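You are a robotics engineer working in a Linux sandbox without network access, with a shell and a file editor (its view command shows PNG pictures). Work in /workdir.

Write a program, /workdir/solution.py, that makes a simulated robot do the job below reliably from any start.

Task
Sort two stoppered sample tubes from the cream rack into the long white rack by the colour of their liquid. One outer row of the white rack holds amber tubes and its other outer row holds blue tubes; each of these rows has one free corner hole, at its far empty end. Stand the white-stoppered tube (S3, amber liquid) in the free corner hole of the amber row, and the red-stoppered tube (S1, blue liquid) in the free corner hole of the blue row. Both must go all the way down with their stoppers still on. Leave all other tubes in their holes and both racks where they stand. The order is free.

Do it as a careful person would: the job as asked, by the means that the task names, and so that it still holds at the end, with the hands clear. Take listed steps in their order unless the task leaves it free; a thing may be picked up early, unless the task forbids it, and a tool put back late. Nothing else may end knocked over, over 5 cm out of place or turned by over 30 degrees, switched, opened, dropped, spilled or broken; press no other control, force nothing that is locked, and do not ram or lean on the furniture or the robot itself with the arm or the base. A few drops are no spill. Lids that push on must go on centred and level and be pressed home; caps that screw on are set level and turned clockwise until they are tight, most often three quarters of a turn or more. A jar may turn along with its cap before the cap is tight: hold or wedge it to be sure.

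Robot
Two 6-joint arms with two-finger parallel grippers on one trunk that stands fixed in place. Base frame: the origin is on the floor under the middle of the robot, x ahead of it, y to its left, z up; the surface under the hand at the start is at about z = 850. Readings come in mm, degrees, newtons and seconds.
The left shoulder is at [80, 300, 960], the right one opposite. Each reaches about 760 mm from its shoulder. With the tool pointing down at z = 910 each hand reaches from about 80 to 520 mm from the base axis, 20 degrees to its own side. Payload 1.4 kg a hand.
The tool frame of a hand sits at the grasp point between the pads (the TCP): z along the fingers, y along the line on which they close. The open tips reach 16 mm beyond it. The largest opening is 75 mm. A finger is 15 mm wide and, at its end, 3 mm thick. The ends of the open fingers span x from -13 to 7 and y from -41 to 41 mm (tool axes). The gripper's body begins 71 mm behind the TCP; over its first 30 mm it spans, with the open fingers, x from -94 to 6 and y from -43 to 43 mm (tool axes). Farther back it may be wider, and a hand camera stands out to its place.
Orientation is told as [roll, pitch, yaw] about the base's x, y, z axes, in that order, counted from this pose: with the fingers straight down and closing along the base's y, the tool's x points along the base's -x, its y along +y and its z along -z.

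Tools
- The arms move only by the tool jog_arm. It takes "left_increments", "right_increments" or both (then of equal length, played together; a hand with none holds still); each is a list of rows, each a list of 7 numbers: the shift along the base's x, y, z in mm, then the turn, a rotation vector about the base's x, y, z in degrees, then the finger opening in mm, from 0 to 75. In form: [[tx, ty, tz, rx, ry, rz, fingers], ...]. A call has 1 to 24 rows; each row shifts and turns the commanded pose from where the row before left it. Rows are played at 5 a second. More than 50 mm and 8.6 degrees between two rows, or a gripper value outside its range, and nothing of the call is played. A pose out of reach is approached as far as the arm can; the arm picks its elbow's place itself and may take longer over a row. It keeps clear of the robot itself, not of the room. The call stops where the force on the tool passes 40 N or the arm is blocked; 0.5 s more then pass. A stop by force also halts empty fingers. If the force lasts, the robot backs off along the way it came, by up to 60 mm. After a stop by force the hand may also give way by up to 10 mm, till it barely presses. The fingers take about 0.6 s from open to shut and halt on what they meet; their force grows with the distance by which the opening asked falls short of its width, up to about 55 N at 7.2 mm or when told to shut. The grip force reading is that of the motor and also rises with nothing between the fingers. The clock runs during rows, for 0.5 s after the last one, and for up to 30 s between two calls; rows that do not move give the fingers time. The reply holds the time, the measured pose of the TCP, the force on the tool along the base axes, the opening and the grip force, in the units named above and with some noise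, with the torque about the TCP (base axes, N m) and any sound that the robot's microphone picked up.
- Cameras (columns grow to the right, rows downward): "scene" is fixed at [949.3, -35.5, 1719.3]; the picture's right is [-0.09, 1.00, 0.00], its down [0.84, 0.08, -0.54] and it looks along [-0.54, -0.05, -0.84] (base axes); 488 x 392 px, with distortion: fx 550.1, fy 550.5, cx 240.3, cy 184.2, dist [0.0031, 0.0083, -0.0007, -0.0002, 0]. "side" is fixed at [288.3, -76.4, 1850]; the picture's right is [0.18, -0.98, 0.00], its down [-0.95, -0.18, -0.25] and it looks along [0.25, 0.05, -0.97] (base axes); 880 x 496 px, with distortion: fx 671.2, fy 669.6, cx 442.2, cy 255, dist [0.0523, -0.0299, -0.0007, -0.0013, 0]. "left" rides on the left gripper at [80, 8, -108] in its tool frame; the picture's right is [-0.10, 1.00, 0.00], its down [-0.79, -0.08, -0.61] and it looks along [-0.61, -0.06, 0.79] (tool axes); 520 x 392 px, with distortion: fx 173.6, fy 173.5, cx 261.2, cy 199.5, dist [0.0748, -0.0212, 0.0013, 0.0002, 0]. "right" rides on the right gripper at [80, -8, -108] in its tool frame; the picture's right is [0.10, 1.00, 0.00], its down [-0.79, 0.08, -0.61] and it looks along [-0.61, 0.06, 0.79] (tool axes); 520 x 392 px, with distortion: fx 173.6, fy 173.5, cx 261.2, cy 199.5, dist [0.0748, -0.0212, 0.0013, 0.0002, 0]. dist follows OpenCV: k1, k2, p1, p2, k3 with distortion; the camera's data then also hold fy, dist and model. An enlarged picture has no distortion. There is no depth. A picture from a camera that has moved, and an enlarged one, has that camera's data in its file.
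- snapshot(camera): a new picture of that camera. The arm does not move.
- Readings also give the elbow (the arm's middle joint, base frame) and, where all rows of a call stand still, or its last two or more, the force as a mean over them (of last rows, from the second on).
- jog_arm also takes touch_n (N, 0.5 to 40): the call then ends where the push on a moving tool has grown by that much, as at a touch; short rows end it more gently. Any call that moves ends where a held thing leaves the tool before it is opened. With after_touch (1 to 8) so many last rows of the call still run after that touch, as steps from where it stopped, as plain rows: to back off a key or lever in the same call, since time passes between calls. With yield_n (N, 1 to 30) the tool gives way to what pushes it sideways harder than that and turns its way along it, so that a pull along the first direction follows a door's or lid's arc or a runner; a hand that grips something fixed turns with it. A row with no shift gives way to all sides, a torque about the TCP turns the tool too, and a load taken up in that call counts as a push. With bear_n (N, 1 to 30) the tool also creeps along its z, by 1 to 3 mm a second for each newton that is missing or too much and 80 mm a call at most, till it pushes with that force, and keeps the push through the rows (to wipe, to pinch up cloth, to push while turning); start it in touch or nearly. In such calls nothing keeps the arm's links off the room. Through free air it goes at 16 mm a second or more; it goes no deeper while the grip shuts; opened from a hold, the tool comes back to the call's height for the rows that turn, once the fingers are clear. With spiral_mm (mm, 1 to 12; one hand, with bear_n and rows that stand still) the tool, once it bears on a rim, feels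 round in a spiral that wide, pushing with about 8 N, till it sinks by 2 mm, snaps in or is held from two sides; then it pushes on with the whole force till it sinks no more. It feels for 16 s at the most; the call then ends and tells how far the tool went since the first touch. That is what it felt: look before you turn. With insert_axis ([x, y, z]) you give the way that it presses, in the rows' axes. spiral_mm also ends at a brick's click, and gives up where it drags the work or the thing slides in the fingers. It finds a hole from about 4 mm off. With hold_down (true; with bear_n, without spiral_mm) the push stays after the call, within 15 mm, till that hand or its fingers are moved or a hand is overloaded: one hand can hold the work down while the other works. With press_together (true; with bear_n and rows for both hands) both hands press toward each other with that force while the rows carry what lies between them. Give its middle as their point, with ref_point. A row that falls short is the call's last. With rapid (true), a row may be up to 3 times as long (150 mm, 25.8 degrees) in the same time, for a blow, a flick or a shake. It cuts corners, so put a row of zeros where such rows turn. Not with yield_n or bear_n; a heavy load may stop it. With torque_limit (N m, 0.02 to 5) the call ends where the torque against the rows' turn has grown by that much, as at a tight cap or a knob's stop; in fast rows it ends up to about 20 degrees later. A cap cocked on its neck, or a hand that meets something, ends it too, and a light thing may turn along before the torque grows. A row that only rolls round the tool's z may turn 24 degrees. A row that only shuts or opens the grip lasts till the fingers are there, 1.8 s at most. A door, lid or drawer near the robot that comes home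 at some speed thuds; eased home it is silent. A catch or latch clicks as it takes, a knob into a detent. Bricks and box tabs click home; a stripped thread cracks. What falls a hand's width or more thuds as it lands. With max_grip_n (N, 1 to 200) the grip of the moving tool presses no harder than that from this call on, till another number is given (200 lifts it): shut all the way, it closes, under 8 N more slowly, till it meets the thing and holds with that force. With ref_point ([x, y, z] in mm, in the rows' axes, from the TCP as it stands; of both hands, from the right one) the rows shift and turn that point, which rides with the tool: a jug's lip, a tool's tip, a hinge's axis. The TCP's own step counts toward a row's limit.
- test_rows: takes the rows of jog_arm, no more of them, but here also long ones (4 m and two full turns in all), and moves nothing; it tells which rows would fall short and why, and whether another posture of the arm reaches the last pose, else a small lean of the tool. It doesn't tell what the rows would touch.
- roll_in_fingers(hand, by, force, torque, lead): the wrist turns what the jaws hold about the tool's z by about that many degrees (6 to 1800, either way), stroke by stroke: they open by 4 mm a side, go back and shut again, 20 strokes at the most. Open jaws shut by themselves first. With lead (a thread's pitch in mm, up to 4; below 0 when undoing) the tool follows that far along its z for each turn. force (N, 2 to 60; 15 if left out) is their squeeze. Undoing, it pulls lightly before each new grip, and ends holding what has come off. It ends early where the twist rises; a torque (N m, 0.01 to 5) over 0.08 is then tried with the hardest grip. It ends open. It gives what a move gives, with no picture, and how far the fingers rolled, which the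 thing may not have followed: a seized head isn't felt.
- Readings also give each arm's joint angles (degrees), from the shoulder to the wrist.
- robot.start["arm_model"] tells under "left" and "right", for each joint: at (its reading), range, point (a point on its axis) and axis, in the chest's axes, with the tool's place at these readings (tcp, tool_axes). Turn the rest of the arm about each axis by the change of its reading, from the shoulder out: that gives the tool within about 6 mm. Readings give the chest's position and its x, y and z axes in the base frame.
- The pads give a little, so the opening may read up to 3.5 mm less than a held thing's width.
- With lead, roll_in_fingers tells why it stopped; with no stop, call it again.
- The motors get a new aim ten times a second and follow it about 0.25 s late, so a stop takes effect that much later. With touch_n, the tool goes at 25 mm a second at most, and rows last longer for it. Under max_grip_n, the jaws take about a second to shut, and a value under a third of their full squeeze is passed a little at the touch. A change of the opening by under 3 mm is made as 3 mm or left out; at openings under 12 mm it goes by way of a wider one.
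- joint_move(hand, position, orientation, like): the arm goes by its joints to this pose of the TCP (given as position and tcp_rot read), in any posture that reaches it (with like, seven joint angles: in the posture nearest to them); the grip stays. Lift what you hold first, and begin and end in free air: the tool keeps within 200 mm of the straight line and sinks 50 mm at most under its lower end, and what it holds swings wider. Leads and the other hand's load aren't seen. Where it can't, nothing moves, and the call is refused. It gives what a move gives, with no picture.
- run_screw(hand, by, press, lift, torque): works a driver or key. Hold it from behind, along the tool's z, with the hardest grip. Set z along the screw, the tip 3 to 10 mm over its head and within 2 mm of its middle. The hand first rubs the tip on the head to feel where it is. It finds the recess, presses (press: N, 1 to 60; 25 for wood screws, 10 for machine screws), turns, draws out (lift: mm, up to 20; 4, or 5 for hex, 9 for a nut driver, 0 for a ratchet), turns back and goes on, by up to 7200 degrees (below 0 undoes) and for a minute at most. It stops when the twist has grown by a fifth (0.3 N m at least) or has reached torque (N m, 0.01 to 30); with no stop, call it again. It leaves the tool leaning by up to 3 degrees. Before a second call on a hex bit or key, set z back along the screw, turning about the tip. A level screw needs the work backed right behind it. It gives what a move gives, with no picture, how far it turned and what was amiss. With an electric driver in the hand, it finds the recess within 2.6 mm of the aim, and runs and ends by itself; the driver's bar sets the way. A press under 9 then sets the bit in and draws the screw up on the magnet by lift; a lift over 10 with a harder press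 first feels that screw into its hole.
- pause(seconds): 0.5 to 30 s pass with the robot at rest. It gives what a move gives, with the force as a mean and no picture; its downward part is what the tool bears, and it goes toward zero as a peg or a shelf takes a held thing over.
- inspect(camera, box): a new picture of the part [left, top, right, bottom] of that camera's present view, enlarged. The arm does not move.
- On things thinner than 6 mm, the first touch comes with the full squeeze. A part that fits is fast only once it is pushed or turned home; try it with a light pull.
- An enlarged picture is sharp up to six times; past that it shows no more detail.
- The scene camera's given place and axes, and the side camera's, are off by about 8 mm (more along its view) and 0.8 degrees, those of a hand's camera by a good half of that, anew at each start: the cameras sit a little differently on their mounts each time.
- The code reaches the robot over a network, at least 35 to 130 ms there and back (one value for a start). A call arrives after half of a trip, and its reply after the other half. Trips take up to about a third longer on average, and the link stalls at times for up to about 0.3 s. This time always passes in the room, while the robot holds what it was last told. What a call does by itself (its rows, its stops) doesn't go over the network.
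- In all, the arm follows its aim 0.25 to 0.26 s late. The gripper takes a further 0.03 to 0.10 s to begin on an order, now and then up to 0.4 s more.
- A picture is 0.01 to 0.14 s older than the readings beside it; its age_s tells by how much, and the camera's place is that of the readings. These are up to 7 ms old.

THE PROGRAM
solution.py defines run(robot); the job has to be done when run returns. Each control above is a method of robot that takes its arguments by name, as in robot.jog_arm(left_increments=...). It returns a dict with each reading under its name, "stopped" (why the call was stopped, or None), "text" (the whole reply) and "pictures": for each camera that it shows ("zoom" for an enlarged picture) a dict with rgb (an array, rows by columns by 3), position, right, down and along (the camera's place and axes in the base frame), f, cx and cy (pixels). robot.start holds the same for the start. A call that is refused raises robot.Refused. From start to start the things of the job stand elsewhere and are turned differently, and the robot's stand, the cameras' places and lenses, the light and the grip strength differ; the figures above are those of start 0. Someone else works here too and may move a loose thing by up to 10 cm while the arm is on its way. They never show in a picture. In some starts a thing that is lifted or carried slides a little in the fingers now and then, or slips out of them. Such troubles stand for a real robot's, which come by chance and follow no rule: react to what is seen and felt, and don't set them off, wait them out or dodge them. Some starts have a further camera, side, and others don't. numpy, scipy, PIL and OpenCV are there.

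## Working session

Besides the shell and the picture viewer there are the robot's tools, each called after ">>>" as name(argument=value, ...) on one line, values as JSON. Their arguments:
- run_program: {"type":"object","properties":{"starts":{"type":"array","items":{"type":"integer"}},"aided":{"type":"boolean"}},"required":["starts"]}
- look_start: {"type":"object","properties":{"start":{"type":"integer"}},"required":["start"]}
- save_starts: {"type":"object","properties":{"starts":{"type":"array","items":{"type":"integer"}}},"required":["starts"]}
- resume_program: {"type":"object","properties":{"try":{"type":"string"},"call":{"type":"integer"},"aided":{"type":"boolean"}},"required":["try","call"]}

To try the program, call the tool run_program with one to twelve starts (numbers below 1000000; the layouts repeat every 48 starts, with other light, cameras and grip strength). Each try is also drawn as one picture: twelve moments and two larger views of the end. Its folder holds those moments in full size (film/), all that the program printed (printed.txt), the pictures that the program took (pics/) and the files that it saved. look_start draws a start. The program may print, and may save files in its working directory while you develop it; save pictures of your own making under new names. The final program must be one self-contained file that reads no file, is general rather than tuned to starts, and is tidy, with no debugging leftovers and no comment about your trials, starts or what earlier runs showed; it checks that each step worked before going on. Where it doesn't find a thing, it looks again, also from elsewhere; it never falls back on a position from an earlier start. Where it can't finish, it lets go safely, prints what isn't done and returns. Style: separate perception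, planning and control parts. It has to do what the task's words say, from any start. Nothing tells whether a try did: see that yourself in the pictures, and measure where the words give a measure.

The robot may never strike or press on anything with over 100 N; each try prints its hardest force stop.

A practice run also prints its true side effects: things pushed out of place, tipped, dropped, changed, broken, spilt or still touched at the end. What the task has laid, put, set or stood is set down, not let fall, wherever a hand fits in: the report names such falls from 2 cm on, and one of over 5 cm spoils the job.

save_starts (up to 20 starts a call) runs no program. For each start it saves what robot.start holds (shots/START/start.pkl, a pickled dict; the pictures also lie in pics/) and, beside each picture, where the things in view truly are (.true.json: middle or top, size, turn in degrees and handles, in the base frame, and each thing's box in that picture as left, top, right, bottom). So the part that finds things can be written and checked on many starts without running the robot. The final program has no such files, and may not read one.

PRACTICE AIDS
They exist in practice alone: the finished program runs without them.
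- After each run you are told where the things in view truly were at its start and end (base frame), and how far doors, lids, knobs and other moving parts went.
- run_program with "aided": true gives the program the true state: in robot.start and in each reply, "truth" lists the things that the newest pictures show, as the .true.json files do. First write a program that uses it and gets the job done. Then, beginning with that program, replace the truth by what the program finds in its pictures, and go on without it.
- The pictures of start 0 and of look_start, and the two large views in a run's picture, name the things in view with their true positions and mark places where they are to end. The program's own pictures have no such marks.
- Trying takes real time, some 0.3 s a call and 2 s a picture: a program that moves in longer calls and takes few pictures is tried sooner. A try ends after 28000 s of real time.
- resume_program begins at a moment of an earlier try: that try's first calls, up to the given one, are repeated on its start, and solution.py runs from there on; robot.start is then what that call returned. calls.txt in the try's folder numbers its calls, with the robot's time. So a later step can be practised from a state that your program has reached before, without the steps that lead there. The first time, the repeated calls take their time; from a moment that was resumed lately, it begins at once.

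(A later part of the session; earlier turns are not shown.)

```bash
cd /workdir && wc -l src/*.py dbg.py && cat src/a_geometry.py src/b_models.py
```

```text
   74 src/a_geometry.py
  156 src/b_models.py
  429 src/c_perception.py
   97 src/d_kinematics.py
   97 src/e_planner.py
   88 src/f_control.py
  158 src/g_hand.py
  151 src/h_skills.py
  169 src/i_job.py
   75 dbg.py
 1494 total
"""Moves two stoppered tubes from the cream rack to their corner holes in the white rack.

Parts: geometry, object models, perception, planning, control, and the job itself.
Lengths are in mm; angles are in radians unless a name or a comment says degrees.
"""
import contextlib
import itertools
from collections import namedtuple

import cv2
import numpy as np
from scipy import fft, ndimage, optimize
from scipy.spatial.transform import Rotation

# ----------------------------------------------------------------------------- geometry

UP = np.array([0.0, 0.0, 1.0])
TOOL_DOWN = np.diag([-1.0, 1.0, -1.0])


def unit(v):
    v = np.asarray(v, float)
    return v / np.maximum(np.linalg.norm(v, axis=-1, keepdims=True), 1e-12)


def turn(vector):
    """Rotation matrix of a rotation vector."""
    return cv2.Rodrigues(np.asarray(vector, float).reshape(3, 1))[0]


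def turn_vector(matrix):
    return Rotation.from_matrix(matrix).as_rotvec()


def turn_onto(a, b):
    """The smallest rotation that takes direction a to direction b."""
    axis = np.cross(a, b)
    return turn(unit(axis) * np.arctan2(np.linalg.norm(axis), np.dot(a, b)))


def frame(rotation=None, origin=(0, 0, 0)):
    """A 4 x 4 pose."""
    pose = np.eye(4)
    if rotation is not None:
        u, _, vt = np.linalg.svd(rotation)
        pose[:3, :3] = u @ vt
    pose[:3, 3] = origin
    return pose


def inverse(pose):
    return frame(pose[:3, :3].T, -pose[:3, :3].T @ pose[:3, 3])


def apply(pose, points):
    return np.asarray(points, float) @ pose[:3, :3].T + pose[:3, 3]


def nudge(step, centre=(0, 0, 0)):
    """The motion that turns by step[3:] about centre and shifts by step[:3]."""
    pose = np.eye(4)
    pose[:3, :3] = turn(step[3:])
    pose[:3, 3] = centre - pose[:3, :3] @ centre + step[:3]
    return pose


def difference(a, b):
    """Shift and rotation vector that take pose b to pose a."""
    return np.r_[a[:3, 3] - b[:3, 3], turn_vector(a[:3, :3] @ b[:3, :3].T)]


def tool_rotation(pitch, yaw, roll=0.0):
    """Tool axes for angles in degrees; pitch 0 points down and pitch 90 ahead."""
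    return Rotation.from_euler("xyz", [roll, -pitch, yaw], degrees=True).as_matrix() @ TOOL_DOWN


# ----------------------------------------------------------------------------- object models

TABLE_Z = 850.0
TUBE_RADIUS, TUBE_LENGTH = 6.0, 100.0
STOPPER_RADIUS, STOPPER_HEIGHT = 7.0, 11.0
LEDGE = 5.6     # over its round bottom a tube's wall begins with a step, which can catch on a hole's rim
WALL_PLAY, BOTTOM_PLAY = 0.9, 1.45      # how far off a hole's middle the wall, and the bottom, can be in it
FILL_HEIGHT = 80.0      # of the open tubes, which are clear above it
FINGER_EDGE, FINGER_REACH = 7.0, 16.0       # a fingertip's corner, along the tool's x and z
BLUE, AMBER, RED = range(3)


def line_samples(a, b, spacing=4.0):
    """Points on a straight edge, each followed by the edge's direction."""
    a, b = np.array(a, float), np.array(b, float)
    count = max(2, round(np.linalg.norm(b - a) / spacing))
    points = a + np.outer((np.arange(count) + 0.5) / count, b - a)
    return np.c_[points, np.tile(unit(b - a), (count, 1))]


def ring_samples(x, y, z, radius, count=12):
    """Points on a level circle, each followed by its tangent."""
    angle = (np.arange(count) + 0.5) * 2 * np.pi / count
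    cos, sin, zero = np.cos(angle), np.sin(angle), np.zeros(count)
    return np.c_[x + radius * cos, y + radius * sin, zero + z, -sin, cos, zero]


class Rack:
    """A rack in its own frame: origin on the table under its middle, y along its rows."""

    def __init__(self, name, rows, columns, pitch, hole_radius, plates, shelves, half_width, ends, guide, seat):
        self.name, self.pitch = name, np.array(pitch)
        self.top, self.guide, self.seat = plates[0][1], guide, seat     # where a tube's bottom meets each plate
        grid = np.stack(np.meshgrid(np.arange(rows) - (rows - 1) / 2,
                                    np.arange(columns) - (columns - 1) / 2, indexing="ij"), -1)
        self.holes = grid * self.pitch
        inner, outer, end_width, end_height = ends
        self.size = np.array([end_width, outer, end_height])
        self.boxes, rims, outline = [], [], []
        for low, high in plates:
            rims += [ring_samples(x, y, high, hole_radius) for x, y in self.holes.reshape(-1, 2)]
        for low, high in plates + shelves:
            self.boxes.append(((-half_width, -inner, low), (half_width, inner, high)))
            for x, z in itertools.product((-half_width, half_width), (low, high)):
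                outline.append(line_samples((x, 2 - inner, z), (x, inner - 2, z)))
        for side in (-1, 1):
            near, far = sorted((side * inner, side * outer))
            self.boxes.append(((-end_width, near, 0), (end_width, far, end_height)))
            for y in (near, far):
                outline.append(line_samples((3 - end_width, y, end_height), (end_width - 3, y, end_height)))
                outline += [line_samples((x, y, 4), (x, y, end_height - 3)) for x in (-end_width, end_width)]
            outline.append(line_samples((3 - end_width, side * inner, self.top),
                                        (end_width - 3, side * inner, self.top)))
        self.edges = np.vstack(rims + outline)
        self.is_rim = np.arange(len(self.edges)) < sum(map(len, rims))
        self.corners = np.array(list(itertools.product(*zip(self.size * (-1, -1, 0), self.size))))
        self.blocks = [((0, 0), (end_width, inner), self.top)]      # (middle, half size, top) of its solid parts
        self.blocks += [((0, side * (inner + outer) / 2), (end_width, (outer - inner) / 2), end_height)
                        for side in (-1, 1)]
        self.tubes = {}     # hole: top of the tube that stands in it
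        self.marks = np.zeros((0, 5))   # (x, y, z, colour, weight): where a colour should or shouldn't show

    def hidden(self, points, eye, by_tubes=True):
        """Which points the rack's own parts hide from an eye (all in the rack's frame)."""
        ray = eye - points
        ray[np.abs(ray) < 1e-6] = 1e-6
        hidden = np.zeros(len(points), bool)
        for low, high in self.boxes:
            a, b = (np.add(low, 0.15) - points) / ray, (np.subtract(high, 0.15) - points) / ray
            enter, leave = np.minimum(a, b).max(1), np.maximum(a, b).min(1)
            hidden |= (enter < leave) & (leave > 0)
        for hole, top in self.tubes.items() if by_tubes else []:
            opaque = top if top > self.seat + TUBE_LENGTH else self.seat + FILL_HEIGHT
            hidden |= behind_tube(points, eye, hole, self.seat, opaque, TUBE_RADIUS + 0.4)
        return hidden


def behind_tube(points, eye, axis, low, high, radius):
    """Which points an upright cylinder hides from an eye."""
    ray, offset = eye - points, points[:, :2] - axis
    flat = (ray[:, :2] ** 2).sum(1) + 1e-9
    nearest = -(offset * ray[:, :2]).sum(1) / flat
    depth = radius ** 2 - ((offset + nearest[:, None] * ray[:, :2]) ** 2).sum(1)
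    half = np.sqrt(np.maximum(depth, 0) / flat)
    a, b = (np.array([[low], [high]]) - points[:, 2]) / (ray[:, 2] + 1e-9)
    enter = np.maximum(np.maximum(nearest - half, np.minimum(a, b)), 0)
    return (depth > 0) & (enter < np.minimum(nearest + half, np.maximum(a, b)))


def cream_rack():
    return Rack("cream", 2, 6, (26.0, 26.0), 6.8, plates=[(57.0, 60.0), (22.0, 25.0)], shelves=[(1.4, 4.4)],
                half_width=32.0, ends=(80.5, 84.0, 32.4, 61.7), guide=25.0, seat=5.0)


def white_rack(mirrored=False):
    """The white rack, amber tubes in its +x row; mirrored tells at which end they stand."""
    rack = Rack("white", 4, 15, (21.5, 15.13), 6.7, plates=[(91.5, 103.0), (57.5, 69.1)],
                shelves=[(26.6, 36.2), (3.0, 15.2)], half_width=41.8, ends=(117.7, 124.7, 42.0, 115.0),
                guide=69.1, seat=37.0)
    rack.blocks += [((0, side * 134), (24, 10), 111.0) for side in (-1, 1)]     # a handle, at either end
    marks, rack.goals = [], {}
    for colour, row, count in ((AMBER, rack.holes[-1, ::-1], 8), (BLUE, rack.holes[0], 7)):
        row = row * (1, -1 if mirrored else 1)
        rack.goals[colour] = tuple(row[-1])
        rack.tubes.update({(x, y): rack.seat + TUBE_LENGTH for x, y in row[:count]})
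        for index, (x, y) in enumerate(row[:-1]):
            marks += [(x, y, z, colour, 1 if index < count else -1) for z in (45, 74, 81, 105, 109)]
    rack.marks = np.array(marks, float)
    return rack


def tube_edges(eye):
    """The edges that a stoppered tube shows to an eye, in its own frame: z along it from its bottom."""
    front = unit(eye * (1, 1, 0))
    side = np.cross(UP, front)
    edges = []
    for radius, low, high, spacing in ((5.2, 8, 51, 2.5), (6.0, 6, 71, 5.0), (5.05, 95.5, 98.5, 1.0),
                                       (STOPPER_RADIUS, 101, 110, 1.5)):
        edges += [line_samples(x * side + low * UP, x * side + high * UP, spacing) for x in (-radius, radius)]
    for radius, z in ((5.2, 9.5), (5.2, 52.5), (6.05, 72.0), (6.05, 86.0), (4.1, 92.3), (6.7, 100.3), (6.5, 111.0)):
        ring = ring_samples(0, 0, z, radius, 28)
        far_side = (z > 110 and eye[2] > z) or (90 < z < 95 and eye[2] < z)
        edges.append(ring[ring[:, :3] @ front * (-1 if far_side else 1) > 0.6 * radius])
    down = np.cross(side, unit(eye - TUBE_RADIUS * UP))
    angle = np.linspace(-1.2, 1.2, 13)[:, None]
    for radius in (TUBE_RADIUS, 5.15):
        edges.append(np.c_[TUBE_RADIUS * UP + radius * (np.cos(angle) * down + np.sin(angle) * side),
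                           np.cos(angle) * side - np.sin(angle) * down])
    return np.vstack(edges)


def liquid_marks(eye):
    """Points (x, y, z, weight) where the liquid's colour should, or shouldn't, show to an eye."""
    front = unit(eye * (1, 1, 0))
    side = np.cross(UP, front)
    marks = [(*(x * side + z * UP), weight) for z in range(18, 48, 3)
             for x, weight in ((-7, -1), (-4, 1), (0, 1), (4, 1), (7, -1))]
    marks += [(*(5 * front + x * side + z * UP), weight) for x in (-2, 0, 2)
              for z, weight in ((6, -1), (8, -1), (16, 1), (48, 1), (50, 1), (62, -1))]
    return np.array(marks)


def gripper_points(opening, camera_y):
    """Points (tool frame) on those sides of the gripper that come near things, each with a margin to keep."""
    points = []
    for z, side in itertools.product(np.arange(FINGER_REACH, -72, -4), (-1, 1)):
        thickness = np.interp(-z, (-16, 8, 45, 71), (3, 8, 27, 30))
        points += [(FINGER_EDGE, side * (opening / 2 + y), z, 0) for y in np.linspace(0, thickness, 5)]
        points += [(x, side * (opening / 2 + thickness), z, 0) for x in np.arange(0, 0.93 * z - 21, -6)[:6]]
    points += [(x, y, z, 2) for x, y in [(7, y) for y in range(-45, 46, 6)] + [(-10, -45), (-10, 45)]
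               for z in range(-71, -102, -6)]
    points += [(x, camera_y * x / 85, -120, 9) for x in range(0, 80, 6)]
    points += [(x, camera_y + y, z, 5) for x, y, z in itertools.product((72, 86, 100), (-11, 0, 11), (-107, -120, -133))]
    return np.array(points, float)
```

```bash
cd /workdir && cat src/c_perception.py
```

```text
# ----------------------------------------------------------------------------- perception

GOOD_FIT, FAIR_FIT = 0.6, 0.45      # least scores of a rack that is searched for, and of one that is followed


def ramp(value, low, high):
    return np.clip((value - low) / (high - low), 0, 1)


def sample(image, pixels):
    """Values of an image at any array of (u, v) places; zero outside it."""
    flat = np.asarray(pixels, np.float32).reshape(-1, 2)
    padded = np.zeros((-(-max(len(flat), 1) // 1024) * 1024, 2), np.float32)
    padded[:len(flat)] = np.clip(flat, -1e4, 1e4)
    values = cv2.remap(image, padded.reshape(-1, 1024, 2), None, cv2.INTER_LINEAR)
    return values.reshape((-1,) + image.shape[2:])[:len(flat)].reshape(pixels.shape[:-1] + image.shape[2:])


def log_gradients(rgb, blur):
    image = np.log(cv2.GaussianBlur(rgb.astype(np.float32), (0, 0), blur) + 25)
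    return [cv2.Sobel(image, cv2.CV_32F, dx, 1 - dx) * (blur / 8) for dx in (1, 0)]


def orientation_field(gx, gy):
    """Edge direction as (cos 2a, sin 2a), of length near one on any clear edge, dark or light."""
    xx, yy, xy = (gx * gx).sum(-1), (gy * gy).sum(-1), (gx * gy).sum(-1)
    return np.dstack([xx - yy, 2 * xy]) / (xx + yy + 0.018 ** 2)[..., None]


class View:
    """One picture without distortion, with the pose that its camera is said to have."""

    def __init__(self, picture):
        self.rgb = np.ascontiguousarray(picture["rgb"])
        self.size = np.array(self.rgb.shape[1::-1])
        self.f = float(picture["f"])
        self.centre = np.array([picture["cx"], picture["cy"]], float)
        self.pose = frame(np.c_[picture["right"], picture["down"], picture["along"]], picture["position"])
        if "dist" in picture:
            matrix = np.array([[self.f, 0, self.centre[0]], [0, picture["fy"], self.centre[1]], [0, 0, 1]])
            wanted = matrix.copy()
            wanted[1, 1] = self.f
            self.rgb = cv2.undistort(self.rgb, matrix, np.array(picture["dist"], float), None, wanted)
        self.gx, self.gy = log_gradients(self.rgb, 0.9)
        self.field = orientation_field(self.gx, self.gy)
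        red, green, blue = np.moveaxis(np.log(cv2.GaussianBlur(self.rgb.astype(np.float32), (0, 0), 0.7) + 12), -1, 0)
        self.colours = np.dstack([
            ramp(blue - np.maximum(red, green), 0.15, 0.45),
            ramp(red - green, 0.22, 0.38) * ramp(green - blue, 0.12, 0.3),
            ramp(red - green, 0.5, 0.8) * ramp(green - blue, 0.4, 0.2)])

    def pixels(self, points):
        """Where points, given in the camera's frame, lie in the picture."""
        return self.centre + self.f * points[..., :2] / np.maximum(points[..., 2:], 1e-3)

    def inside(self, pixels, margin=3):
        return ((pixels >= margin) & (pixels <= self.size - 1 - margin)).all(-1)

    def outline(self, pose, edges):
        """Pixels and unit normals of edge samples of a thing with this pose in the camera's frame."""
        points = apply(pose, edges[:, :3])
        pixels = self.pixels(points)
        along = unit(self.pixels(points + 0.1 * edges[:, 3:] @ pose[:3, :3].T) - pixels)
        return pixels, along[:, ::-1] * (-1, 1)

    def nearest_edges(self, pixels, normals, reach):
        """For each pixel, how far along its normal the best edge lies, and that edge's clearness (0 to 1)."""
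        steps = np.linspace(-reach - 0.7, reach + 0.7, 2 * int(np.ceil(reach * 1.4)) + 3)
        places = pixels[:, None] + steps[:, None] * normals[:, None]
        gx, gy = sample(self.gx, places), sample(self.gy, places)
        nx, ny = normals[:, None, :1], normals[:, None, 1:]
        across = np.linalg.norm(gx * nx + gy * ny, axis=-1)
        along = np.linalg.norm(gx * ny - gy * nx, axis=-1)
        middle = across[:, 1:-1]
        peak = (middle >= across[:, :-2]) & (middle > across[:, 2:]) & (middle > 2 * along[:, 1:-1])
        clearness = peak * middle ** 2 / (middle ** 2 + 0.015 ** 2)
        best = (clearness * np.exp(-1.2 * (steps[1:-1] / reach) ** 2)).argmax(1)
        rows = np.arange(len(pixels))
        a, b, c = (across[rows, best + i] for i in range(3))
        fraction = np.clip(0.5 * (a - c) / np.minimum(a - 2 * b + c, -1e-9), -0.5, 0.5)
        return steps[best + 1] + fraction * (steps[1] - steps[0]), clearness[rows, best] * self.inside(pixels)


def doubled(normals):
    return np.stack([normals[..., 0] ** 2 - normals[..., 1] ** 2, 2 * normals[..., 0] * normals[..., 1]], -1)


class RackFit:
    """Fits a rack to one picture. Its poses take rack points into the camera's frame."""

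    def __init__(self, view, rack, pose, covered=None):
        self.view, self.rack = view, rack
        eye = inverse(pose)[:3, 3]
        pixels = view.pixels(apply(pose, rack.edges[:, :3]))
        margin = -0.15 * view.size[0]
        shown = ~rack.hidden(rack.edges[:, :3], eye) & view.inside(pixels, margin)
        if covered is not None:
            shown &= ~covered(rack.edges[:, :3], eye)
        self.edges, self.is_rim = rack.edges[shown], rack.is_rim[shown]
        facing = rack.marks[:, :3] + 5.5 * unit((eye - rack.marks[:, :3]) * (1, 1, 0))
        self.marks = np.c_[facing, rack.marks[:, 3:]][~rack.hidden(facing, eye, by_tubes=False)]
        self.middle = self.edges[:, :3].mean(0) if len(self.edges) else np.zeros(3)
        self.scale = view.f / max(apply(pose, self.middle)[2], 50)      # pixels per mm

    def colour_score(self, colours, pixels):
        """How well the colours at the marks' pixels (last but one axis) agree with the marks."""
        weights = self.marks[:, 4]
        values = sample(colours, pixels)[..., np.arange(len(weights)), self.marks[:, 3].astype(int)]
        return values @ weights / max((weights > 0).sum(), 1)

    def score(self, pose):
        """Share of the edges that are found where this pose puts them, and the colours' agreement."""
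        pixels, normals = self.view.outline(pose, self.edges)
        inside = self.view.inside(pixels)
        agreement = (sample(self.view.field, pixels) * doubled(normals)).sum(1) * inside
        edges = agreement.sum() / max(inside.sum(), 0.6 * len(inside), 60)
        return edges + 0.25 * self.colour_score(self.view.colours, self.view.pixels(apply(pose, self.marks[:, :3])))

    def refine(self, pose, reaches, spread=(15.0, 0.06), every=1):
        """Pulls the model's edges onto the picture's; spread (mm, rad) is how far the pose may be off."""
        view, edges = self.view, self.edges[::every]
        trust = np.where(self.is_rim[::every], 1.0, 0.5)
        prior = np.diag(np.repeat(1 / np.square(spread), 3))
        moved = np.zeros(6)
        for reach in reaches:
            reach = max(reach * self.scale, 1.5)
            pixels, normals = view.outline(pose, edges)
            gaps, clearness = view.nearest_edges(pixels, normals, reach)
            points, centre = apply(pose, edges[:, :3]), apply(pose, self.middle)
            depth = np.maximum(points[:, 2:], 1.0)
            slope = np.c_[normals, -(normals * points[:, :2] / depth).sum(1)] * view.f / depth
            jacobian = np.c_[slope, np.cross(points - centre, slope)]
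            step = np.zeros(6)
            for width in (reach / 1.5, reach / 3, reach / 4):
                weights = trust * clearness / (1 + ((gaps - jacobian @ step) / width) ** 2) / (3 * reach) ** 2 * 4
                information = jacobian.T @ (jacobian * weights[:, None]) + prior
                step = np.linalg.solve(information, jacobian.T @ (weights * gaps) - prior @ moved)
            pose, moved = nudge(step, centre) @ pose, moved + step
        return pose

    def guesses(self, pose, swing, count):
        """The likeliest poses if the camera is turned by up to swing and stands a little elsewhere."""
        view, edges = self.view, self.edges[::max(1, len(self.edges) // 260)]
        field = cv2.GaussianBlur(view.field, (0, 0), max(1.1 * self.scale, 0.8))
        colours = cv2.GaussianBlur(view.colours, (0, 0), max(2.0 * self.scale, 0.8))
        centre = apply(pose, self.middle)
        sight = unit(centre)
        side = unit(np.cross(sight, (0, 1, 0)))
        axes = np.array([side, np.cross(sight, side), sight])
        half = int(np.ceil(swing * np.linalg.norm(centre) / 2.2))
        grid = np.stack(np.meshgrid(*[np.linspace(-swing, swing, 2 * half + 1)] * 2), -1)
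        pans = Rotation.from_rotvec(grid.reshape(-1, 2) @ axes[:2]).as_matrix().astype(np.float32)
        variants = [np.zeros(4)]
        if swing > 0.04:
            variants += [np.array(v) for v in itertools.product((-.04, .04), (-.04, .04), (-.04, 0, .04), (-.03, .03))]
        found = []
        for variant in variants:
            start = nudge(np.r_[variant[3] * centre, variant[:3] @ axes], centre) @ pose
            wanted = doubled(view.outline(start, edges)[1]).astype(np.float32)
            points = apply(start, np.r_[edges[:, :3], self.marks[:, :3]]).astype(np.float32)
            pixels = view.pixels(points @ pans.transpose(0, 2, 1))
            scores = sample(field, pixels[:, :len(edges)]).reshape(len(pans), -1) @ wanted.ravel() / len(edges)
            scores = (scores + 0.15 * self.colour_score(colours, pixels[:, len(edges):])).reshape(grid.shape[:2])
            peaks = np.flatnonzero(scores == ndimage.maximum_filter(scores, 3))
            found += [(scores.flat[i], frame(pans[i].astype(float)) @ start)
                      for i in peaks[np.argsort(-scores.flat[peaks])[:3]]]
        return [pose for _, pose in sorted(found, key=lambda entry: -entry[0])[:count]]


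def fit_rack(view, rack, pose, swing, covered=None):
    """The rack's pose in the camera's frame, near the given one, and the score of that fit."""
    fit = RackFit(view, rack, pose, covered)
    if len(fit.edges) < 60:
        return pose, 0.0
    starts = fit.guesses(pose, swing, 10 if swing > 0.04 else 3) if swing else [pose]
    every = max(1, len(fit.edges) // 500)
    best = max((fit.refine(start, (3, 3, 2, 2, 1.2), every=every) for start in starts), key=fit.score)
    fit = RackFit(view, rack, best, covered)
    while swing:
        shifts = [(0, side * rack.pitch[1], 0) for side in (-1, 1)] + [(side * rack.pitch[0], 0, 0) for side in (-1, 1)]
        rival = max((fit.refine(best @ frame(None, shift), (2, 1.2), every=every) for shift in shifts), key=fit.score)
        if fit.score(rival) < fit.score(best) + 0.005:
            break
        best = rival
    fit = RackFit(view, rack, best, covered)
    best = fit.refine(best, (2, 1.5, 1.0, 0.8, 0.6))
    return best, fit.score(best)


def standing(pose):
    """The nearest pose of a thing that stands level on the table."""
    yaw = np.arctan2(pose[1, 0] - pose[0, 1], pose[0, 0] + pose[1, 1])
    return frame(turn(yaw * UP), (*pose[:2, 3], TABLE_Z))


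def same_way_round(place, other):
    """A rack's place, with its two ends taken for each other if that agrees better with another place."""
    return place if place[:3, 0] @ other[:3, 0] > 0 else place @ frame(turn(np.pi * UP))


def scan_table(view, rack, count, area=((200, -520), (1000, 680)), cell=2.0):
    """Likely places of a rack anywhere on the table: matches its top plate in a view from above."""
    x, y = (np.arange(low, high, cell) for low, high in zip(*area))
    plane = np.stack(np.broadcast_arrays(x[None], y[:, None], TABLE_Z + rack.top), -1)
    pixels = view.pixels(apply(inverse(view.pose), plane))
    field = orientation_field(*log_gradients(sample(view.rgb, pixels), 0.6))
    field *= ndimage.binary_erosion(view.inside(pixels), iterations=2)[..., None]
    spectrum = fft.fft2(field[..., 0] + 1j * field[..., 1])
    edges = rack.edges[np.abs(rack.edges[:, 2] - rack.top) < 0.01]
    best, best_yaw = np.full(field.shape[:2], -1.0), np.zeros(field.shape[:2])
    for yaw in np.arange(0, np.pi, 1.6 * cell / rack.size[1]):
        spin = turn(yaw * UP)[:2, :2]
        columns, rows = np.rint(edges[:, :2] @ spin.T / cell).astype(int).T
        template = np.zeros(field.shape[:2], np.complex64)
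        np.add.at(template, (rows, columns), -((edges[:, 3:5] @ spin.T) @ (1, 1j)) ** 2)
        match = fft.ifft2(spectrum * np.conj(fft.fft2(template))).real / len(edges)
        best_yaw[match > best] = yaw
        best = np.maximum(best, match)
    peaks = np.argwhere(best == ndimage.maximum_filter(best, 25))
    peaks = peaks[np.argsort(-best[tuple(peaks.T)])[:count]]
    return [(best[row, column], frame(turn(best_yaw[row, column] * UP), (x[column], y[row], TABLE_Z)))
            for row, column in peaks]


def find_mount(view, mount, opening):
    """The camera's pose on the tool, from where the two dark fingertips show; None if they don't."""
    tips = np.array([[FINGER_EDGE, side * (opening / 2 + 1.8), FINGER_REACH] for side in (-1, 1)])
    grey = cv2.GaussianBlur(view.rgb.max(2), (0, 0), 1.0)
    dark = cv2.threshold(grey, 0, 1, cv2.THRESH_BINARY_INV + cv2.THRESH_OTSU)[1]
    labels = cv2.connectedComponents(dark)[1]
    found = []
    for tip in tips:
        face = tip - list(itertools.product((0, 8, 16), (-4, 0, 4), (20, 26, 32)))
        columns, rows = np.clip(view.pixels(apply(inverse(mount), face)), 0, view.size - 1).astype(int).T
        votes = np.bincount(labels[rows, columns], minlength=2)[1:]
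        if not votes.any():
            return None
        finger = np.argwhere(labels == votes.argmax() + 1)[:, ::-1]
        end, stem = view.pixels(apply(inverse(mount), [tip, tip - (0, 0, 10)]))
        height = finger @ unit(end - stem)
        found.append(finger[height > height.max() - 2.5].mean(0))

    def misses(origin):
        return (view.pixels(apply(inverse(frame(mount[:3, :3], origin)), tips)) - found).ravel()

    fit = optimize.least_squares(misses, mount[:3, 3])
    if np.abs(fit.fun).max() > 0.008 * view.f or np.linalg.norm(fit.x - mount[:3, 3]) > 16:
        return None
    return frame(mount[:3, :3], fit.x)


class TubeFit:
    """Fits a stoppered tube to several pictures.

    Each sight is a view with its camera's pose; all poses are in one frame. The spread tells how far the
    tube may be off along and about the axes of the pivot, a pose in that frame.
    """

    def __init__(self, sights, colour, pose, pivot, spread, hidden=None):
        self.colour, self.start, self.pivot, self.spread = colour, pose, pivot, np.asarray(spread, float)
        self.sights = []
        for view, camera in sights:
            eye = apply(inverse(pose), camera[:3, 3])
            edges, marks = tube_edges(eye), liquid_marks(eye)
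            if hidden is not None:
                edges, marks = (part[~hidden(apply(pose, part[:, :3]), camera[:3, 3])] for part in (edges, marks))
            self.sights.append((view, inverse(camera), edges, marks, view.f / np.linalg.norm(eye - 50 * UP)))

    def pose(self, step):
        return self.pivot @ nudge(step) @ inverse(self.pivot) @ self.start

    def scores(self, steps, sights, blur=0.0):
        """How well edges and colour agree with the sights after each of these steps (blur in mm)."""
        spins = Rotation.from_rotvec(steps[:, 3:]).as_matrix().astype(np.float32)
        local = inverse(self.pivot) @ self.start
        edge_sum, edge_count, colour_sum, colour_count = 0.0, 0.0, 0.0, 0.0
        for view, to_camera, edges, marks, scale in sights:
            field, colours = view.field, np.ascontiguousarray(view.colours[..., self.colour])
            if blur:
                field, colours = (cv2.GaussianBlur(image, (0, 0), blur * scale) for image in (field, colours))
                field *= np.sqrt(max(blur * scale, 1))
            points = apply(local, np.r_[edges[:, :3], marks[:, :3]]) @ spins.transpose(0, 2, 1) + steps[:, None, :3]
            pixels = view.pixels(apply(to_camera @ self.pivot, points))
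            inside = view.inside(pixels)
            wanted = doubled(view.outline(to_camera @ self.start, edges)[1])
            edge_sum += ((sample(field, pixels[:, :len(edges)]) * wanted).sum(-1) * inside[:, :len(edges)]).sum(1)
            colour_sum += sample(colours, pixels[:, len(edges):]) @ marks[:, 3]
            edge_count += inside[:, :len(edges)].sum(1).mean()
            colour_count += (inside[:, len(edges):] @ (marks[:, 3] > 0).astype(float)).mean()
        return edge_sum / max(edge_count, 30), colour_sum / max(colour_count, 15)

    def merit(self, steps, blur=0.0):
        edges, colour = self.scores(steps, self.sights, blur)
        return edges + 0.4 * colour - 0.004 * ((steps / self.spread) ** 2).sum(1)

    def refine(self, step, reaches):
        """Pulls the tube's edges onto those of the pictures."""
        prior = np.diag(1 / self.spread ** 2)
        for reach in reaches:
            pose, rows, gaps, trust = self.pose(step), [], [], []
            for view, to_camera, edges, _, scale in self.sights:
                pixels, normals = view.outline(to_camera @ pose, edges)
                gap, clearness = view.nearest_edges(pixels, normals, max(reach * scale, 1.0))
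                points = apply(to_camera @ pose, edges[:, :3])
                slope = np.c_[normals, -(normals * points[:, :2] / points[:, 2:]).sum(1)] * view.f / points[:, 2:]
                slope = slope @ (to_camera @ self.pivot)[:3, :3] / scale
                arms = apply(inverse(self.pivot) @ pose, edges[:, :3]) - step[:3]
                rows.append(np.c_[slope, np.cross(arms, slope)])
                gaps.append(gap / scale)
                trust.append(clearness / (0.3 ** 2 + (1.5 / scale) ** 2 + reach ** 2))
            jacobian, gaps, trust = np.vstack(rows), np.concatenate(gaps), np.concatenate(trust)
            change = np.zeros(6)
            for width in (reach, reach / 1.5, reach / 2):
                weights = trust / (1 + ((gaps - jacobian @ change) / width) ** 2)
                information = jacobian.T @ (jacobian * weights[:, None]) + prior
                change = np.linalg.solve(information, jacobian.T @ (weights * gaps) - prior @ step)
            step = step + change
        return step

    def best(self):
        """The tube's pose, the score of its edges in each sight, and that of its colour."""
        dice = np.random.default_rng(0)
        steps, spread = np.zeros((1, 6)), self.spread
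        for blur, kept in ((1.6, 30), (1.0, 20), (0.6, 12), (0.4, 6)):
            steps = np.r_[steps, steps[dice.integers(len(steps), size=900)] + dice.normal(size=(900, 6)) * spread]
            steps = steps[np.argsort(-self.merit(steps, blur))[:kept]]
            spread = np.minimum(self.spread, blur * np.repeat([0.9, 0.016], 3))
        steps = np.array([self.refine(step, (1.0, 0.7, 0.5, 0.4, 0.3)) for step in (np.zeros(6), *steps)])
        step = steps[None, self.merit(steps).argmax()]
        edges = [self.scores(step, [sight])[0][0] for sight in self.sights]
        return self.pose(step[0]), edges, self.scores(step, self.sights)[1][0]


def hole_evidence(view, rack, pose, hole):
    """How much a hole seems to hold a tube, a stopper, and each colour (all about 0 to 1)."""
    foot = np.r_[hole, rack.seat]
    eye = inverse(pose)[:3, 3]
    tube = pose @ frame(None, foot)
    side = np.cross(UP, unit((eye - foot) * (1, 1, 0)))
    glass = [line_samples(x * side + 62 * UP, x * side + 98 * UP, 3.0) for x in (-5.7, 5.7)]
    glass += [ring_samples(0, 0, TUBE_LENGTH, 5.8, 20)]
    stopper = tube_edges(eye - foot)
    leans = [frame(turn((a, b, 0))) for a, b in itertools.product(np.linspace(-0.027, 0.027, 7), repeat=2)]
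    shapes = []
    for edges in (np.vstack(glass), stopper[stopper[:, 2] > 92]):
        outlines = (view.outline(tube @ lean, edges) for lean in leans)
        shapes.append(max((sample(view.field, pixels) * doubled(normals)).sum(1).mean() for pixels, normals in outlines))
    liquid = foot + [x * side + z * UP for x in (-3, 0, 3) for z in range(12, 52, 3)]
    liquid = liquid[~rack.hidden(liquid, eye, by_tubes=False)]
    head = foot + [x * side + z * UP for x in (-3, 0, 3) for z in (103, 106, 109)]
    blue, amber, _ = sample(view.colours, view.pixels(apply(pose, liquid))).sum(0) / max(len(liquid), 6)
    return *shapes, blue, amber, sample(view.colours, view.pixels(apply(pose, head)))[:, RED].mean()


def read_rack(sights, rack):
    """The holes that hold a tube, and of those the hole of each sample that is seen, by its liquid's colour.

    Each sight is a view and the rack's pose in it; a tube behind an empty hole misleads only one of them.
    """
    holes = [tuple(hole) for hole in rack.holes.reshape(-1, 2)]
    evidence = np.array([[hole_evidence(view, rack, pose, hole) for hole in holes] for view, pose in sights])
    glass, (_, stopper, blue, amber, red) = evidence[..., 0].min(0), evidence.mean(0).T
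    likeness = {BLUE: stopper + 0.5 * red + 0.3 * blue, AMBER: stopper - 0.5 * red + 0.3 * amber}
    samples = {colour: holes[scores.argmax()] for colour, scores in likeness.items()
               if scores.max() > 0.5 and (red[scores.argmax()] > 0.4) == (colour == BLUE)}
    return [hole for hole, score in zip(holes, glass) if score > 0.33 or hole in samples.values()], samples


class HoleCentre:
    """Where a hole's middle is felt to be, against where it is seen, from the places that a tube takes in it."""

    def __init__(self):
        self.grid = np.stack(np.meshgrid(*[np.arange(-2.5, 2.55, 0.1)] * 2, indexing="ij"), -1)
        self.belief = np.exp(-0.5 * (self.grid ** 2).sum(-1) / 0.6 ** 2)

    def note(self, place, nearest, farthest):
        """Takes in that the middle lies within this range of distances from a place."""
        distance = np.linalg.norm(self.grid - place, axis=-1)
        self.belief *= 0.05 + np.exp(-0.5 * ((distance - np.clip(distance, nearest, farthest)) / 0.3) ** 2)
        self.belief /= self.belief.max()

    def aim(self):
        return self.grid.reshape(-1, 2)[ndimage.gaussian_filter(self.belief, 4.0).argmax()]


def enlarge(robot, camera, lens, points, margin=8.0):
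    """An enlarged picture of points that are given in the camera's frame; lens is any whole view of that camera."""
    pixels = np.clip(lens.pixels(points), 0, lens.size)
    low, high = pixels.min(0) - margin, pixels.max(0) + margin
    half = lens.size / 2 * np.clip(((high - low) / lens.size).max(), 1 / 6, 1)
    middle = np.clip((low + high) / 2, half, lens.size - half)
    box = [*map(float, middle - half), *map(float, middle + half)]
    return View(robot.inspect(camera=camera, box=box)["pictures"]["zoom"])


def best_model(view, models, pose, swing):
    """Fits each model of a rack, either way round if there are several: the best score, its model and its pose."""
    ways = [pose @ frame(turn(half_turns * np.pi * UP)) for half_turns in range(len(models))]
    fits = [(rack, *fit_rack(view, rack, way, swing)) for rack, way in itertools.product(models, ways)]
    rack, pose, score = max(fits, key=lambda fit: fit[2])
    return score, rack, pose


def search_rack(robot, camera, whole, models):
    """Looks for a rack all over a camera's whole view: its score, the model that fits, and its pose in the camera."""
    best = (0.0, None, None)
    for _, guess in scan_table(whole, models[0], 3):
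        guess = inverse(whole.pose) @ guess
        view = enlarge(robot, camera, whole, apply(guess, models[0].corners))
        swing = min(12.0 / np.linalg.norm(guess[:3, 3]), 0.04)
        best = max(best, best_model(view, models, guess, swing), key=lambda entry: entry[0])
        if best[0] > GOOD_FIT:
            break
    return best


def find_rack(robot, cameras, models):
    """The place on the table of the rack that one of these models fits, by the fixed cameras; None if unseen."""
    best_score, best_place = 0.5, None
    for camera in cameras:
        whole = View(robot.snapshot(camera=camera)["pictures"][camera])
        score, _, pose = search_rack(robot, camera, whole, models)
        if score > best_score:
            best_score, best_place = score, standing(whole.pose @ pose)
        if score > GOOD_FIT:
            break
    return best_place
```

```bash
cd /workdir && cat src/d_kinematics.py src/e_planner.py src/f_control.py
```

```text
# ----------------------------------------------------------------------------- planning

STRAIGHTEST_ELBOW = np.radians(20.0)
GRIP_POINT = np.array([FINGER_EDGE, 0.0, 13.5])     # where a held tube crosses the fingers' lower edge
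PICK_OPENING, RELEASE_OPENING = 30.0, 26.0
TRAVEL_Z = TABLE_Z + 265.0      # a hand at this height carries a tube over everything in the racks


class Chain:
    """Kinematics of one arm, from the model that the robot gives."""

    def __init__(self, start, hand):
        model = start["arm_model"][hand]
        chest = frame(np.array(start["chest axes"]).T, start["chest position"])
        self.used = [i for i, (low, high) in enumerate(model["range"]) if high > low]
        self.home = np.radians(model["at"])[self.used]
        self.limits = np.radians(model["range"])[self.used]
        self.points = apply(chest, model["point"])[self.used]
        self.axes = unit(np.array(model["axis"])[self.used] @ chest[:3, :3].T)
        self.tool = chest @ frame(np.array(model["tool_axes"]).T, model["tcp"])
        self.base = self.points[0] * (1, 1, 0)
        shoulder, elbow, wrist, _, hand_joint = self.points[1:]
        hub = hand_joint + self.axes[5] * ((self.points[4] - hand_joint) @ self.axes[5])
        self.hub = apply(inverse(self.tool), hub)       # where the last two axes meet
        self.link = np.linalg.norm(hub - wrist)
        self.span = np.linalg.norm(elbow - shoulder) + np.linalg.norm(wrist - elbow) - 3.5

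    def forward(self, joints):
        """The tool's pose, the Jacobian, and a point on each joint's axis."""
        pose, points, axes = np.eye(4), np.empty((6, 3)), np.empty((6, 3))
        for i, angle in enumerate(joints - self.home):
            points[i], axes[i] = apply(pose, self.points[i]), pose[:3, :3] @ self.axes[i]
            pose = pose @ nudge(np.r_[0, 0, 0, self.axes[i] * angle], self.points[i])
        pose = pose @ self.tool
        return pose, np.r_[np.cross(axes, pose[:3, 3] - points).T, axes.T], points

    def pose(self, joints):
        return self.forward(joints)[0]

    def solve(self, pose, joints, by_wrist=False):
        """Joint angles for a pose, from a first guess, and how far (mm) they fall short of it.

        By the wrist, the first joint stays as it is and the tool turns about the vertical instead.
        """
        weights = np.array([1.0, 1.0, 1.0, 200.0, 200.0, 0.0 if by_wrist else 200.0])
        low, high = self.limits.T + [[0.03], [-0.03]]
        low[2] = STRAIGHTEST_ELBOW
        for _ in range(40):
            reached, jacobian, _ = self.forward(joints)
            error = difference(pose, reached) * weights
            if np.abs(error).max() < 0.02:
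                break
            jacobian = jacobian * weights[:, None]
            jacobian[:, 0] *= not by_wrist
            step = np.linalg.solve(jacobian.T @ jacobian + 4 * np.eye(6), jacobian.T @ error)
            moved = np.clip(joints + step * min(1, 0.4 / np.abs(step).max()), low, high)
            if np.abs(moved - joints).max() < 1e-5:
                break
            joints = moved
        return joints, np.linalg.norm(error)

    def spare_reach(self, pose):
        """How much farther the wrist could be from the shoulder than it is in this pose."""
        hub = apply(pose, self.hub)
        outward = unit((hub - self.base) * (1, 1, 0))
        normal = np.cross(UP, outward)
        wrist = hub - self.link * unit(pose[:3, 2] - normal * (pose[:3, 2] @ normal))
        offset = self.points[1] - self.base
        return self.span - np.linalg.norm(wrist - self.base - np.hypot(*offset[:2]) * outward - offset[2] * UP)

    def within_reach(self, pose, spare=8.0):
        """The pose, drawn toward the arm's upright axis as far as that is needed."""
        inward = unit((self.base - pose[:3, 3]) * (1, 1, 0))
        for _ in range(6):
            pose = frame(None, inward * max(spare - self.spare_reach(pose), 0)) @ pose
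        return pose

    def can_take(self, pose):
        """Whether the joints' ranges allow this pose, or the nearest one in reach."""
        guess = np.r_[np.radians(self.bearing(pose[:3, 3])), self.home[1:3], 0.0, self.home[4:]]
        return self.solve(self.within_reach(pose), guess)[1] < 1.0

    def bearing(self, point):
        """Direction (degrees) of a point from the arm's upright axis."""
        return np.degrees(np.arctan2(point[1] - self.base[1], point[0] - self.base[0]))

    def sweep(self, a, b, shift=25.0, swing=5.0):
        """Poses from a (left out) to b, on an arc round the arm's upright axis."""
        spins = [nudge(np.r_[0, 0, 0, np.radians(self.bearing(pose[:3, 3])) * UP], self.base) for pose in (a, b)]
        near, far = inverse(spins[0]) @ a, inverse(spins[1]) @ b
        whole, local = difference(b, a), difference(far, near)
        spin = turn_vector(spins[1][:3, :3] @ spins[0][:3, :3].T)
        count = int(np.ceil(max(np.linalg.norm(whole[:3]) / shift, np.degrees(np.linalg.norm(whole[3:])) / swing, 1)))
        return [nudge(np.r_[0, 0, 0, spin * t], self.base) @ spins[0] @ nudge(local * t, near[:3, 3]) @ near
                for t in np.arange(1, count + 1) / count]


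Slot = namedtuple("Slot", "rack hole")
Plan = namedtuple("Plan", "cost hand pitch pick_turn place_turn")


def slot_point(places, slot, height):
    """The point on a hole's axis at this height over the table."""
    return apply(places[slot.rack], (*slot.hole, height))


def grip_height(pitch):
    """How far over a tube's bottom the fingers take it, so that they hold the glass and not the stopper."""
    sin, cos = np.sin(np.radians(pitch)), np.cos(np.radians(pitch))
    return TUBE_LENGTH - max(24.0 / sin, 16.5 / (sin - cos))


def grip_pose(chain, bottom, pitch, aside):
    """The tool's pose at an upright tube; aside (degrees) turns it out of the arm's plane."""
    rotation = tool_rotation(pitch, chain.bearing(bottom) + aside)
    return frame(rotation, bottom + grip_height(pitch) * UP - rotation @ GRIP_POINT)


def carry_pose(chain, bottom, held, aside):
    """The tool's pose that holds a tube upright with its bottom there; held is the tube's pose on the tool."""
    pitch = np.degrees(np.arctan2(-held[0, 2], -held[2, 2]))
    rotation = tool_rotation(pitch, chain.bearing(bottom) + aside)
    rotation = turn_onto(rotation @ held[:3, 2], UP) @ rotation
    return frame(rotation, bottom - rotation @ held[:3, 3])


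def look_pose(chain, point, distance, dip, aside=0.0):
    """A pose from which the hand's camera looks down at a point; dip and aside are in degrees."""
    yaw = chain.bearing(point) + aside
    sight = tool_rotation(90 - dip, yaw)[:, 2]
    rotation = tool_rotation(78 - dip, yaw)
    return chain.within_reach(frame(rotation, point - distance * sight - rotation @ (80, 0, -108)), 15.0)


def clearance(pose, shape, places, own):
    """The room (mm) that is left round the gripper beyond its margins; own is the slot that it works at."""
    def gap(sideways, upward):
        return np.where((sideways > 0) & (upward > 0), np.hypot(sideways, upward), np.maximum(sideways, upward))

    gaps = []
    for rack, place in places.items():
        points = apply(inverse(place) @ pose, shape[:, :3])
        gaps.append(points[:, 2] - 4.0)
        for middle, half, top in rack.blocks:
            gaps.append(gap((np.abs(points[:, :2] - middle) - half).max(1), points[:, 2] - top) - 6.5)
        for hole, top in rack.tubes.items():
            if (rack, hole) != own:
                gaps.append(gap(np.hypot(*(points[:, :2] - hole).T) - STOPPER_RADIUS, points[:, 2] - top) - 6.0)
    return (np.min(gaps, 0) - shape[:, 3]).min()


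def release_height(chain, camera_y, places, slot, held, aside):
    """How near to its seat a tube can be lowered before the gripper would touch something."""
    shape = gripper_points(RELEASE_OPENING, camera_y)
    seated = carry_pose(chain, slot_point(places, slot, slot.rack.seat), held, aside)
    height = 0.0
    while height < 60 and (room := clearance(frame(None, height * UP) @ seated, shape, places, slot)) < -0.2:
        height += max(-room, 1.0)
    return height


def plan_transfer(hand, places, source, target):
    """The best way for this hand to take a tube from one slot to another, or None."""
    def strain(pose):
        spare = chain.spare_reach(pose)
        return 0.02 * max(30 - spare, 0) ** 2 + (np.inf if spare < -15 else 0)

    def best_turn(cost_and_pose):
        options = sorted((*cost_and_pose(aside), aside) for aside in range(-24, 25, 8))
        return next(((cost, aside) for cost, _, pose, aside in options if cost < np.inf and chain.can_take(pose)),
                    (np.inf, 0))

    def picking(aside):
        pose = grip_pose(chain, slot_point(places, source, source.rack.seat), pitch, aside)
        room = clearance(pose, shape, places, source)
        cost = strain(frame(None, 55 * UP) @ pose) + 0.3 * max(5 - room, 0) ** 2 + (np.inf if room < -5 else 0)
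        return cost + 0.01 * aside ** 2, aside, pose

    def placing(aside):
        pose = carry_pose(chain, slot_point(places, target, target.rack.top + 8), held, aside)
        height = release_height(chain, hand.camera_y, places, target, held, aside) if strain(pose) < np.inf else np.inf
        return strain(pose) + 0.2 * max(height - 10, 0) ** 2 + 0.015 * aside ** 2, aside, pose

    chain, shape, plans = hand.chain, gripper_points(PICK_OPENING, hand.camera_y), []
    for pitch in range(64, 100, 2):
        bottom = slot_point(places, source, source.rack.seat)
        held = inverse(grip_pose(chain, bottom, pitch, 0)) @ frame(None, bottom)
        pick_cost, pick_turn = best_turn(picking)
        if pick_cost < np.inf:
            place_cost, place_turn = best_turn(placing)
            plans.append(Plan(pick_cost + place_cost + 0.04 * (pitch - 60) ** 2, hand, pitch, pick_turn, place_turn))
    return min((plan for plan in plans if plan.cost < np.inf), key=lambda plan: plan.cost, default=None)


# ----------------------------------------------------------------------------- control

GRIP_LIMIT = 1.5        # N; a light grip lets a tube pivot in the fingers before it can drag a rack
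LIGHT_SQUEEZE = (3.0, 10.0)     # what the grip force should read then
GLASS_WIDTHS = (9.0, 12.4)      # what the opening reads when the pads are on a tube's glass
CREEP_PACE = 0.8        # mm a row
JOINT_PLAY = np.radians([0.2, 0.76, 0.27, 0.24, 0.25, 0.25])    # how far friction lets each joint trail its aim


class Trouble(Exception):
    """A step didn't work out."""


class Arm:
    """Drives one arm. Its poses are as the motors read them."""

    def __init__(self, robot, side):
        self.robot, self.side = robot, side
        self.chain = Chain(robot.start, side)
        self.read(robot.start)
        self.slack = np.zeros(6)    # how far each joint's aim lies ahead of it
        self.opening = 75.0

    def read(self, reply):
        roll, pitch, yaw = reply[self.side + "_tcp_rot"]
        self.pose = frame(tool_rotation(-pitch, yaw, roll), reply[self.side + "_position"])
        self.joints = np.radians(reply[self.side + "_joint angles"])[self.chain.used]
        self.width, self.squeeze = reply[self.side + "_gripper_width"], reply[self.side + "_finger_force"]

    @property
    def command(self):
        return self.chain.pose(self.joints + self.slack)

    def play(self, commands, **options):
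        """Commands these poses one after the other and reads where the arm got to."""
        steps = [difference(b, a) for a, b in zip([self.command, *commands], commands)]
        rows = [[*map(float, step[:3]), *map(float, np.degrees(step[3:])), float(self.opening)] for step in steps]
        for first in range(0, len(rows), 24):
            reply = self.robot.jog_arm(**{self.side + "_increments": rows[first:first + 24]}, **options)
            self.read(reply)
            if reply["stopped"]:
                self.slack = np.zeros(6)
                raise Trouble(f"the {self.side} arm was stopped: {reply['stopped']}")
            if "out of reach" in reply["text"]:     # the rest of the rows wasn't played
                return

    def go(self, *poses, pace=25.0):
        """Commands a path through these poses, in rows of at most pace mm."""
        path = [step for a, b in zip([self.command, *poses], poses) for step in self.chain.sweep(a, b, pace)]
        aim, slack = self.joints + self.slack, self.slack
        for pose in path:
            last, aim = aim, self.chain.solve(pose, aim)[0]
            slack = np.clip(slack + aim - last, -JOINT_PLAY, JOINT_PLAY)
        self.play(path)
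        self.slack = slack

    def ease(self, shift, spin=(0, 0, 0), about=None, pace=CREEP_PACE, by_wrist=False):
        """Shifts the tool and turns it about a point, taking up each joint's play before that joint is to move."""
        start = self.chain.pose(self.joints)
        centre = start[:3, 3] + (0 if about is None else about - self.pose[:3, 3])
        count = int(np.ceil(max(np.linalg.norm(shift), 150 * np.linalg.norm(spin), 1.0) / pace))
        path = [self.joints]
        for t in np.arange(1, count + 1) / count:
            pose = self.chain.within_reach(nudge(np.r_[shift, spin] * t, centre) @ start, -2.0)
            path.append(self.chain.solve(pose, path[-1], by_wrist)[0])
        leads = JOINT_PLAY * np.clip(np.diff(path, axis=0) * count / np.radians(0.05), -1, 1)
        aims = [self.joints + (self.slack + leads[0]) / 2, self.joints + leads[0], *(path[1:] + leads)]
        self.play([self.chain.pose(aim) for aim in aims], yield_n=30)
        way = np.sign(leads[-1])
        followed = (self.joints - path[0]) * way > np.radians(0.15)
        self.slack = np.where(followed, way * JOINT_PLAY, np.clip(aims[-1] - self.joints, -JOINT_PLAY, JOINT_PLAY))

    def rise(self, height):
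        """Lifts the hand straight up, and slowly, since a soft arm dips as it starts on a quick move."""
        self.ease(height * UP, pace=2.5)

    def set_opening(self, opening):
        self.opening = opening
        self.play([self.command] * 2)

    def grip(self):
        self.opening = 0.0
        self.play([self.command] * 9, max_grip_n=GRIP_LIMIT)

    def holding(self):
        return self.opening == 0 and self.width > GLASS_WIDTHS[0]
```

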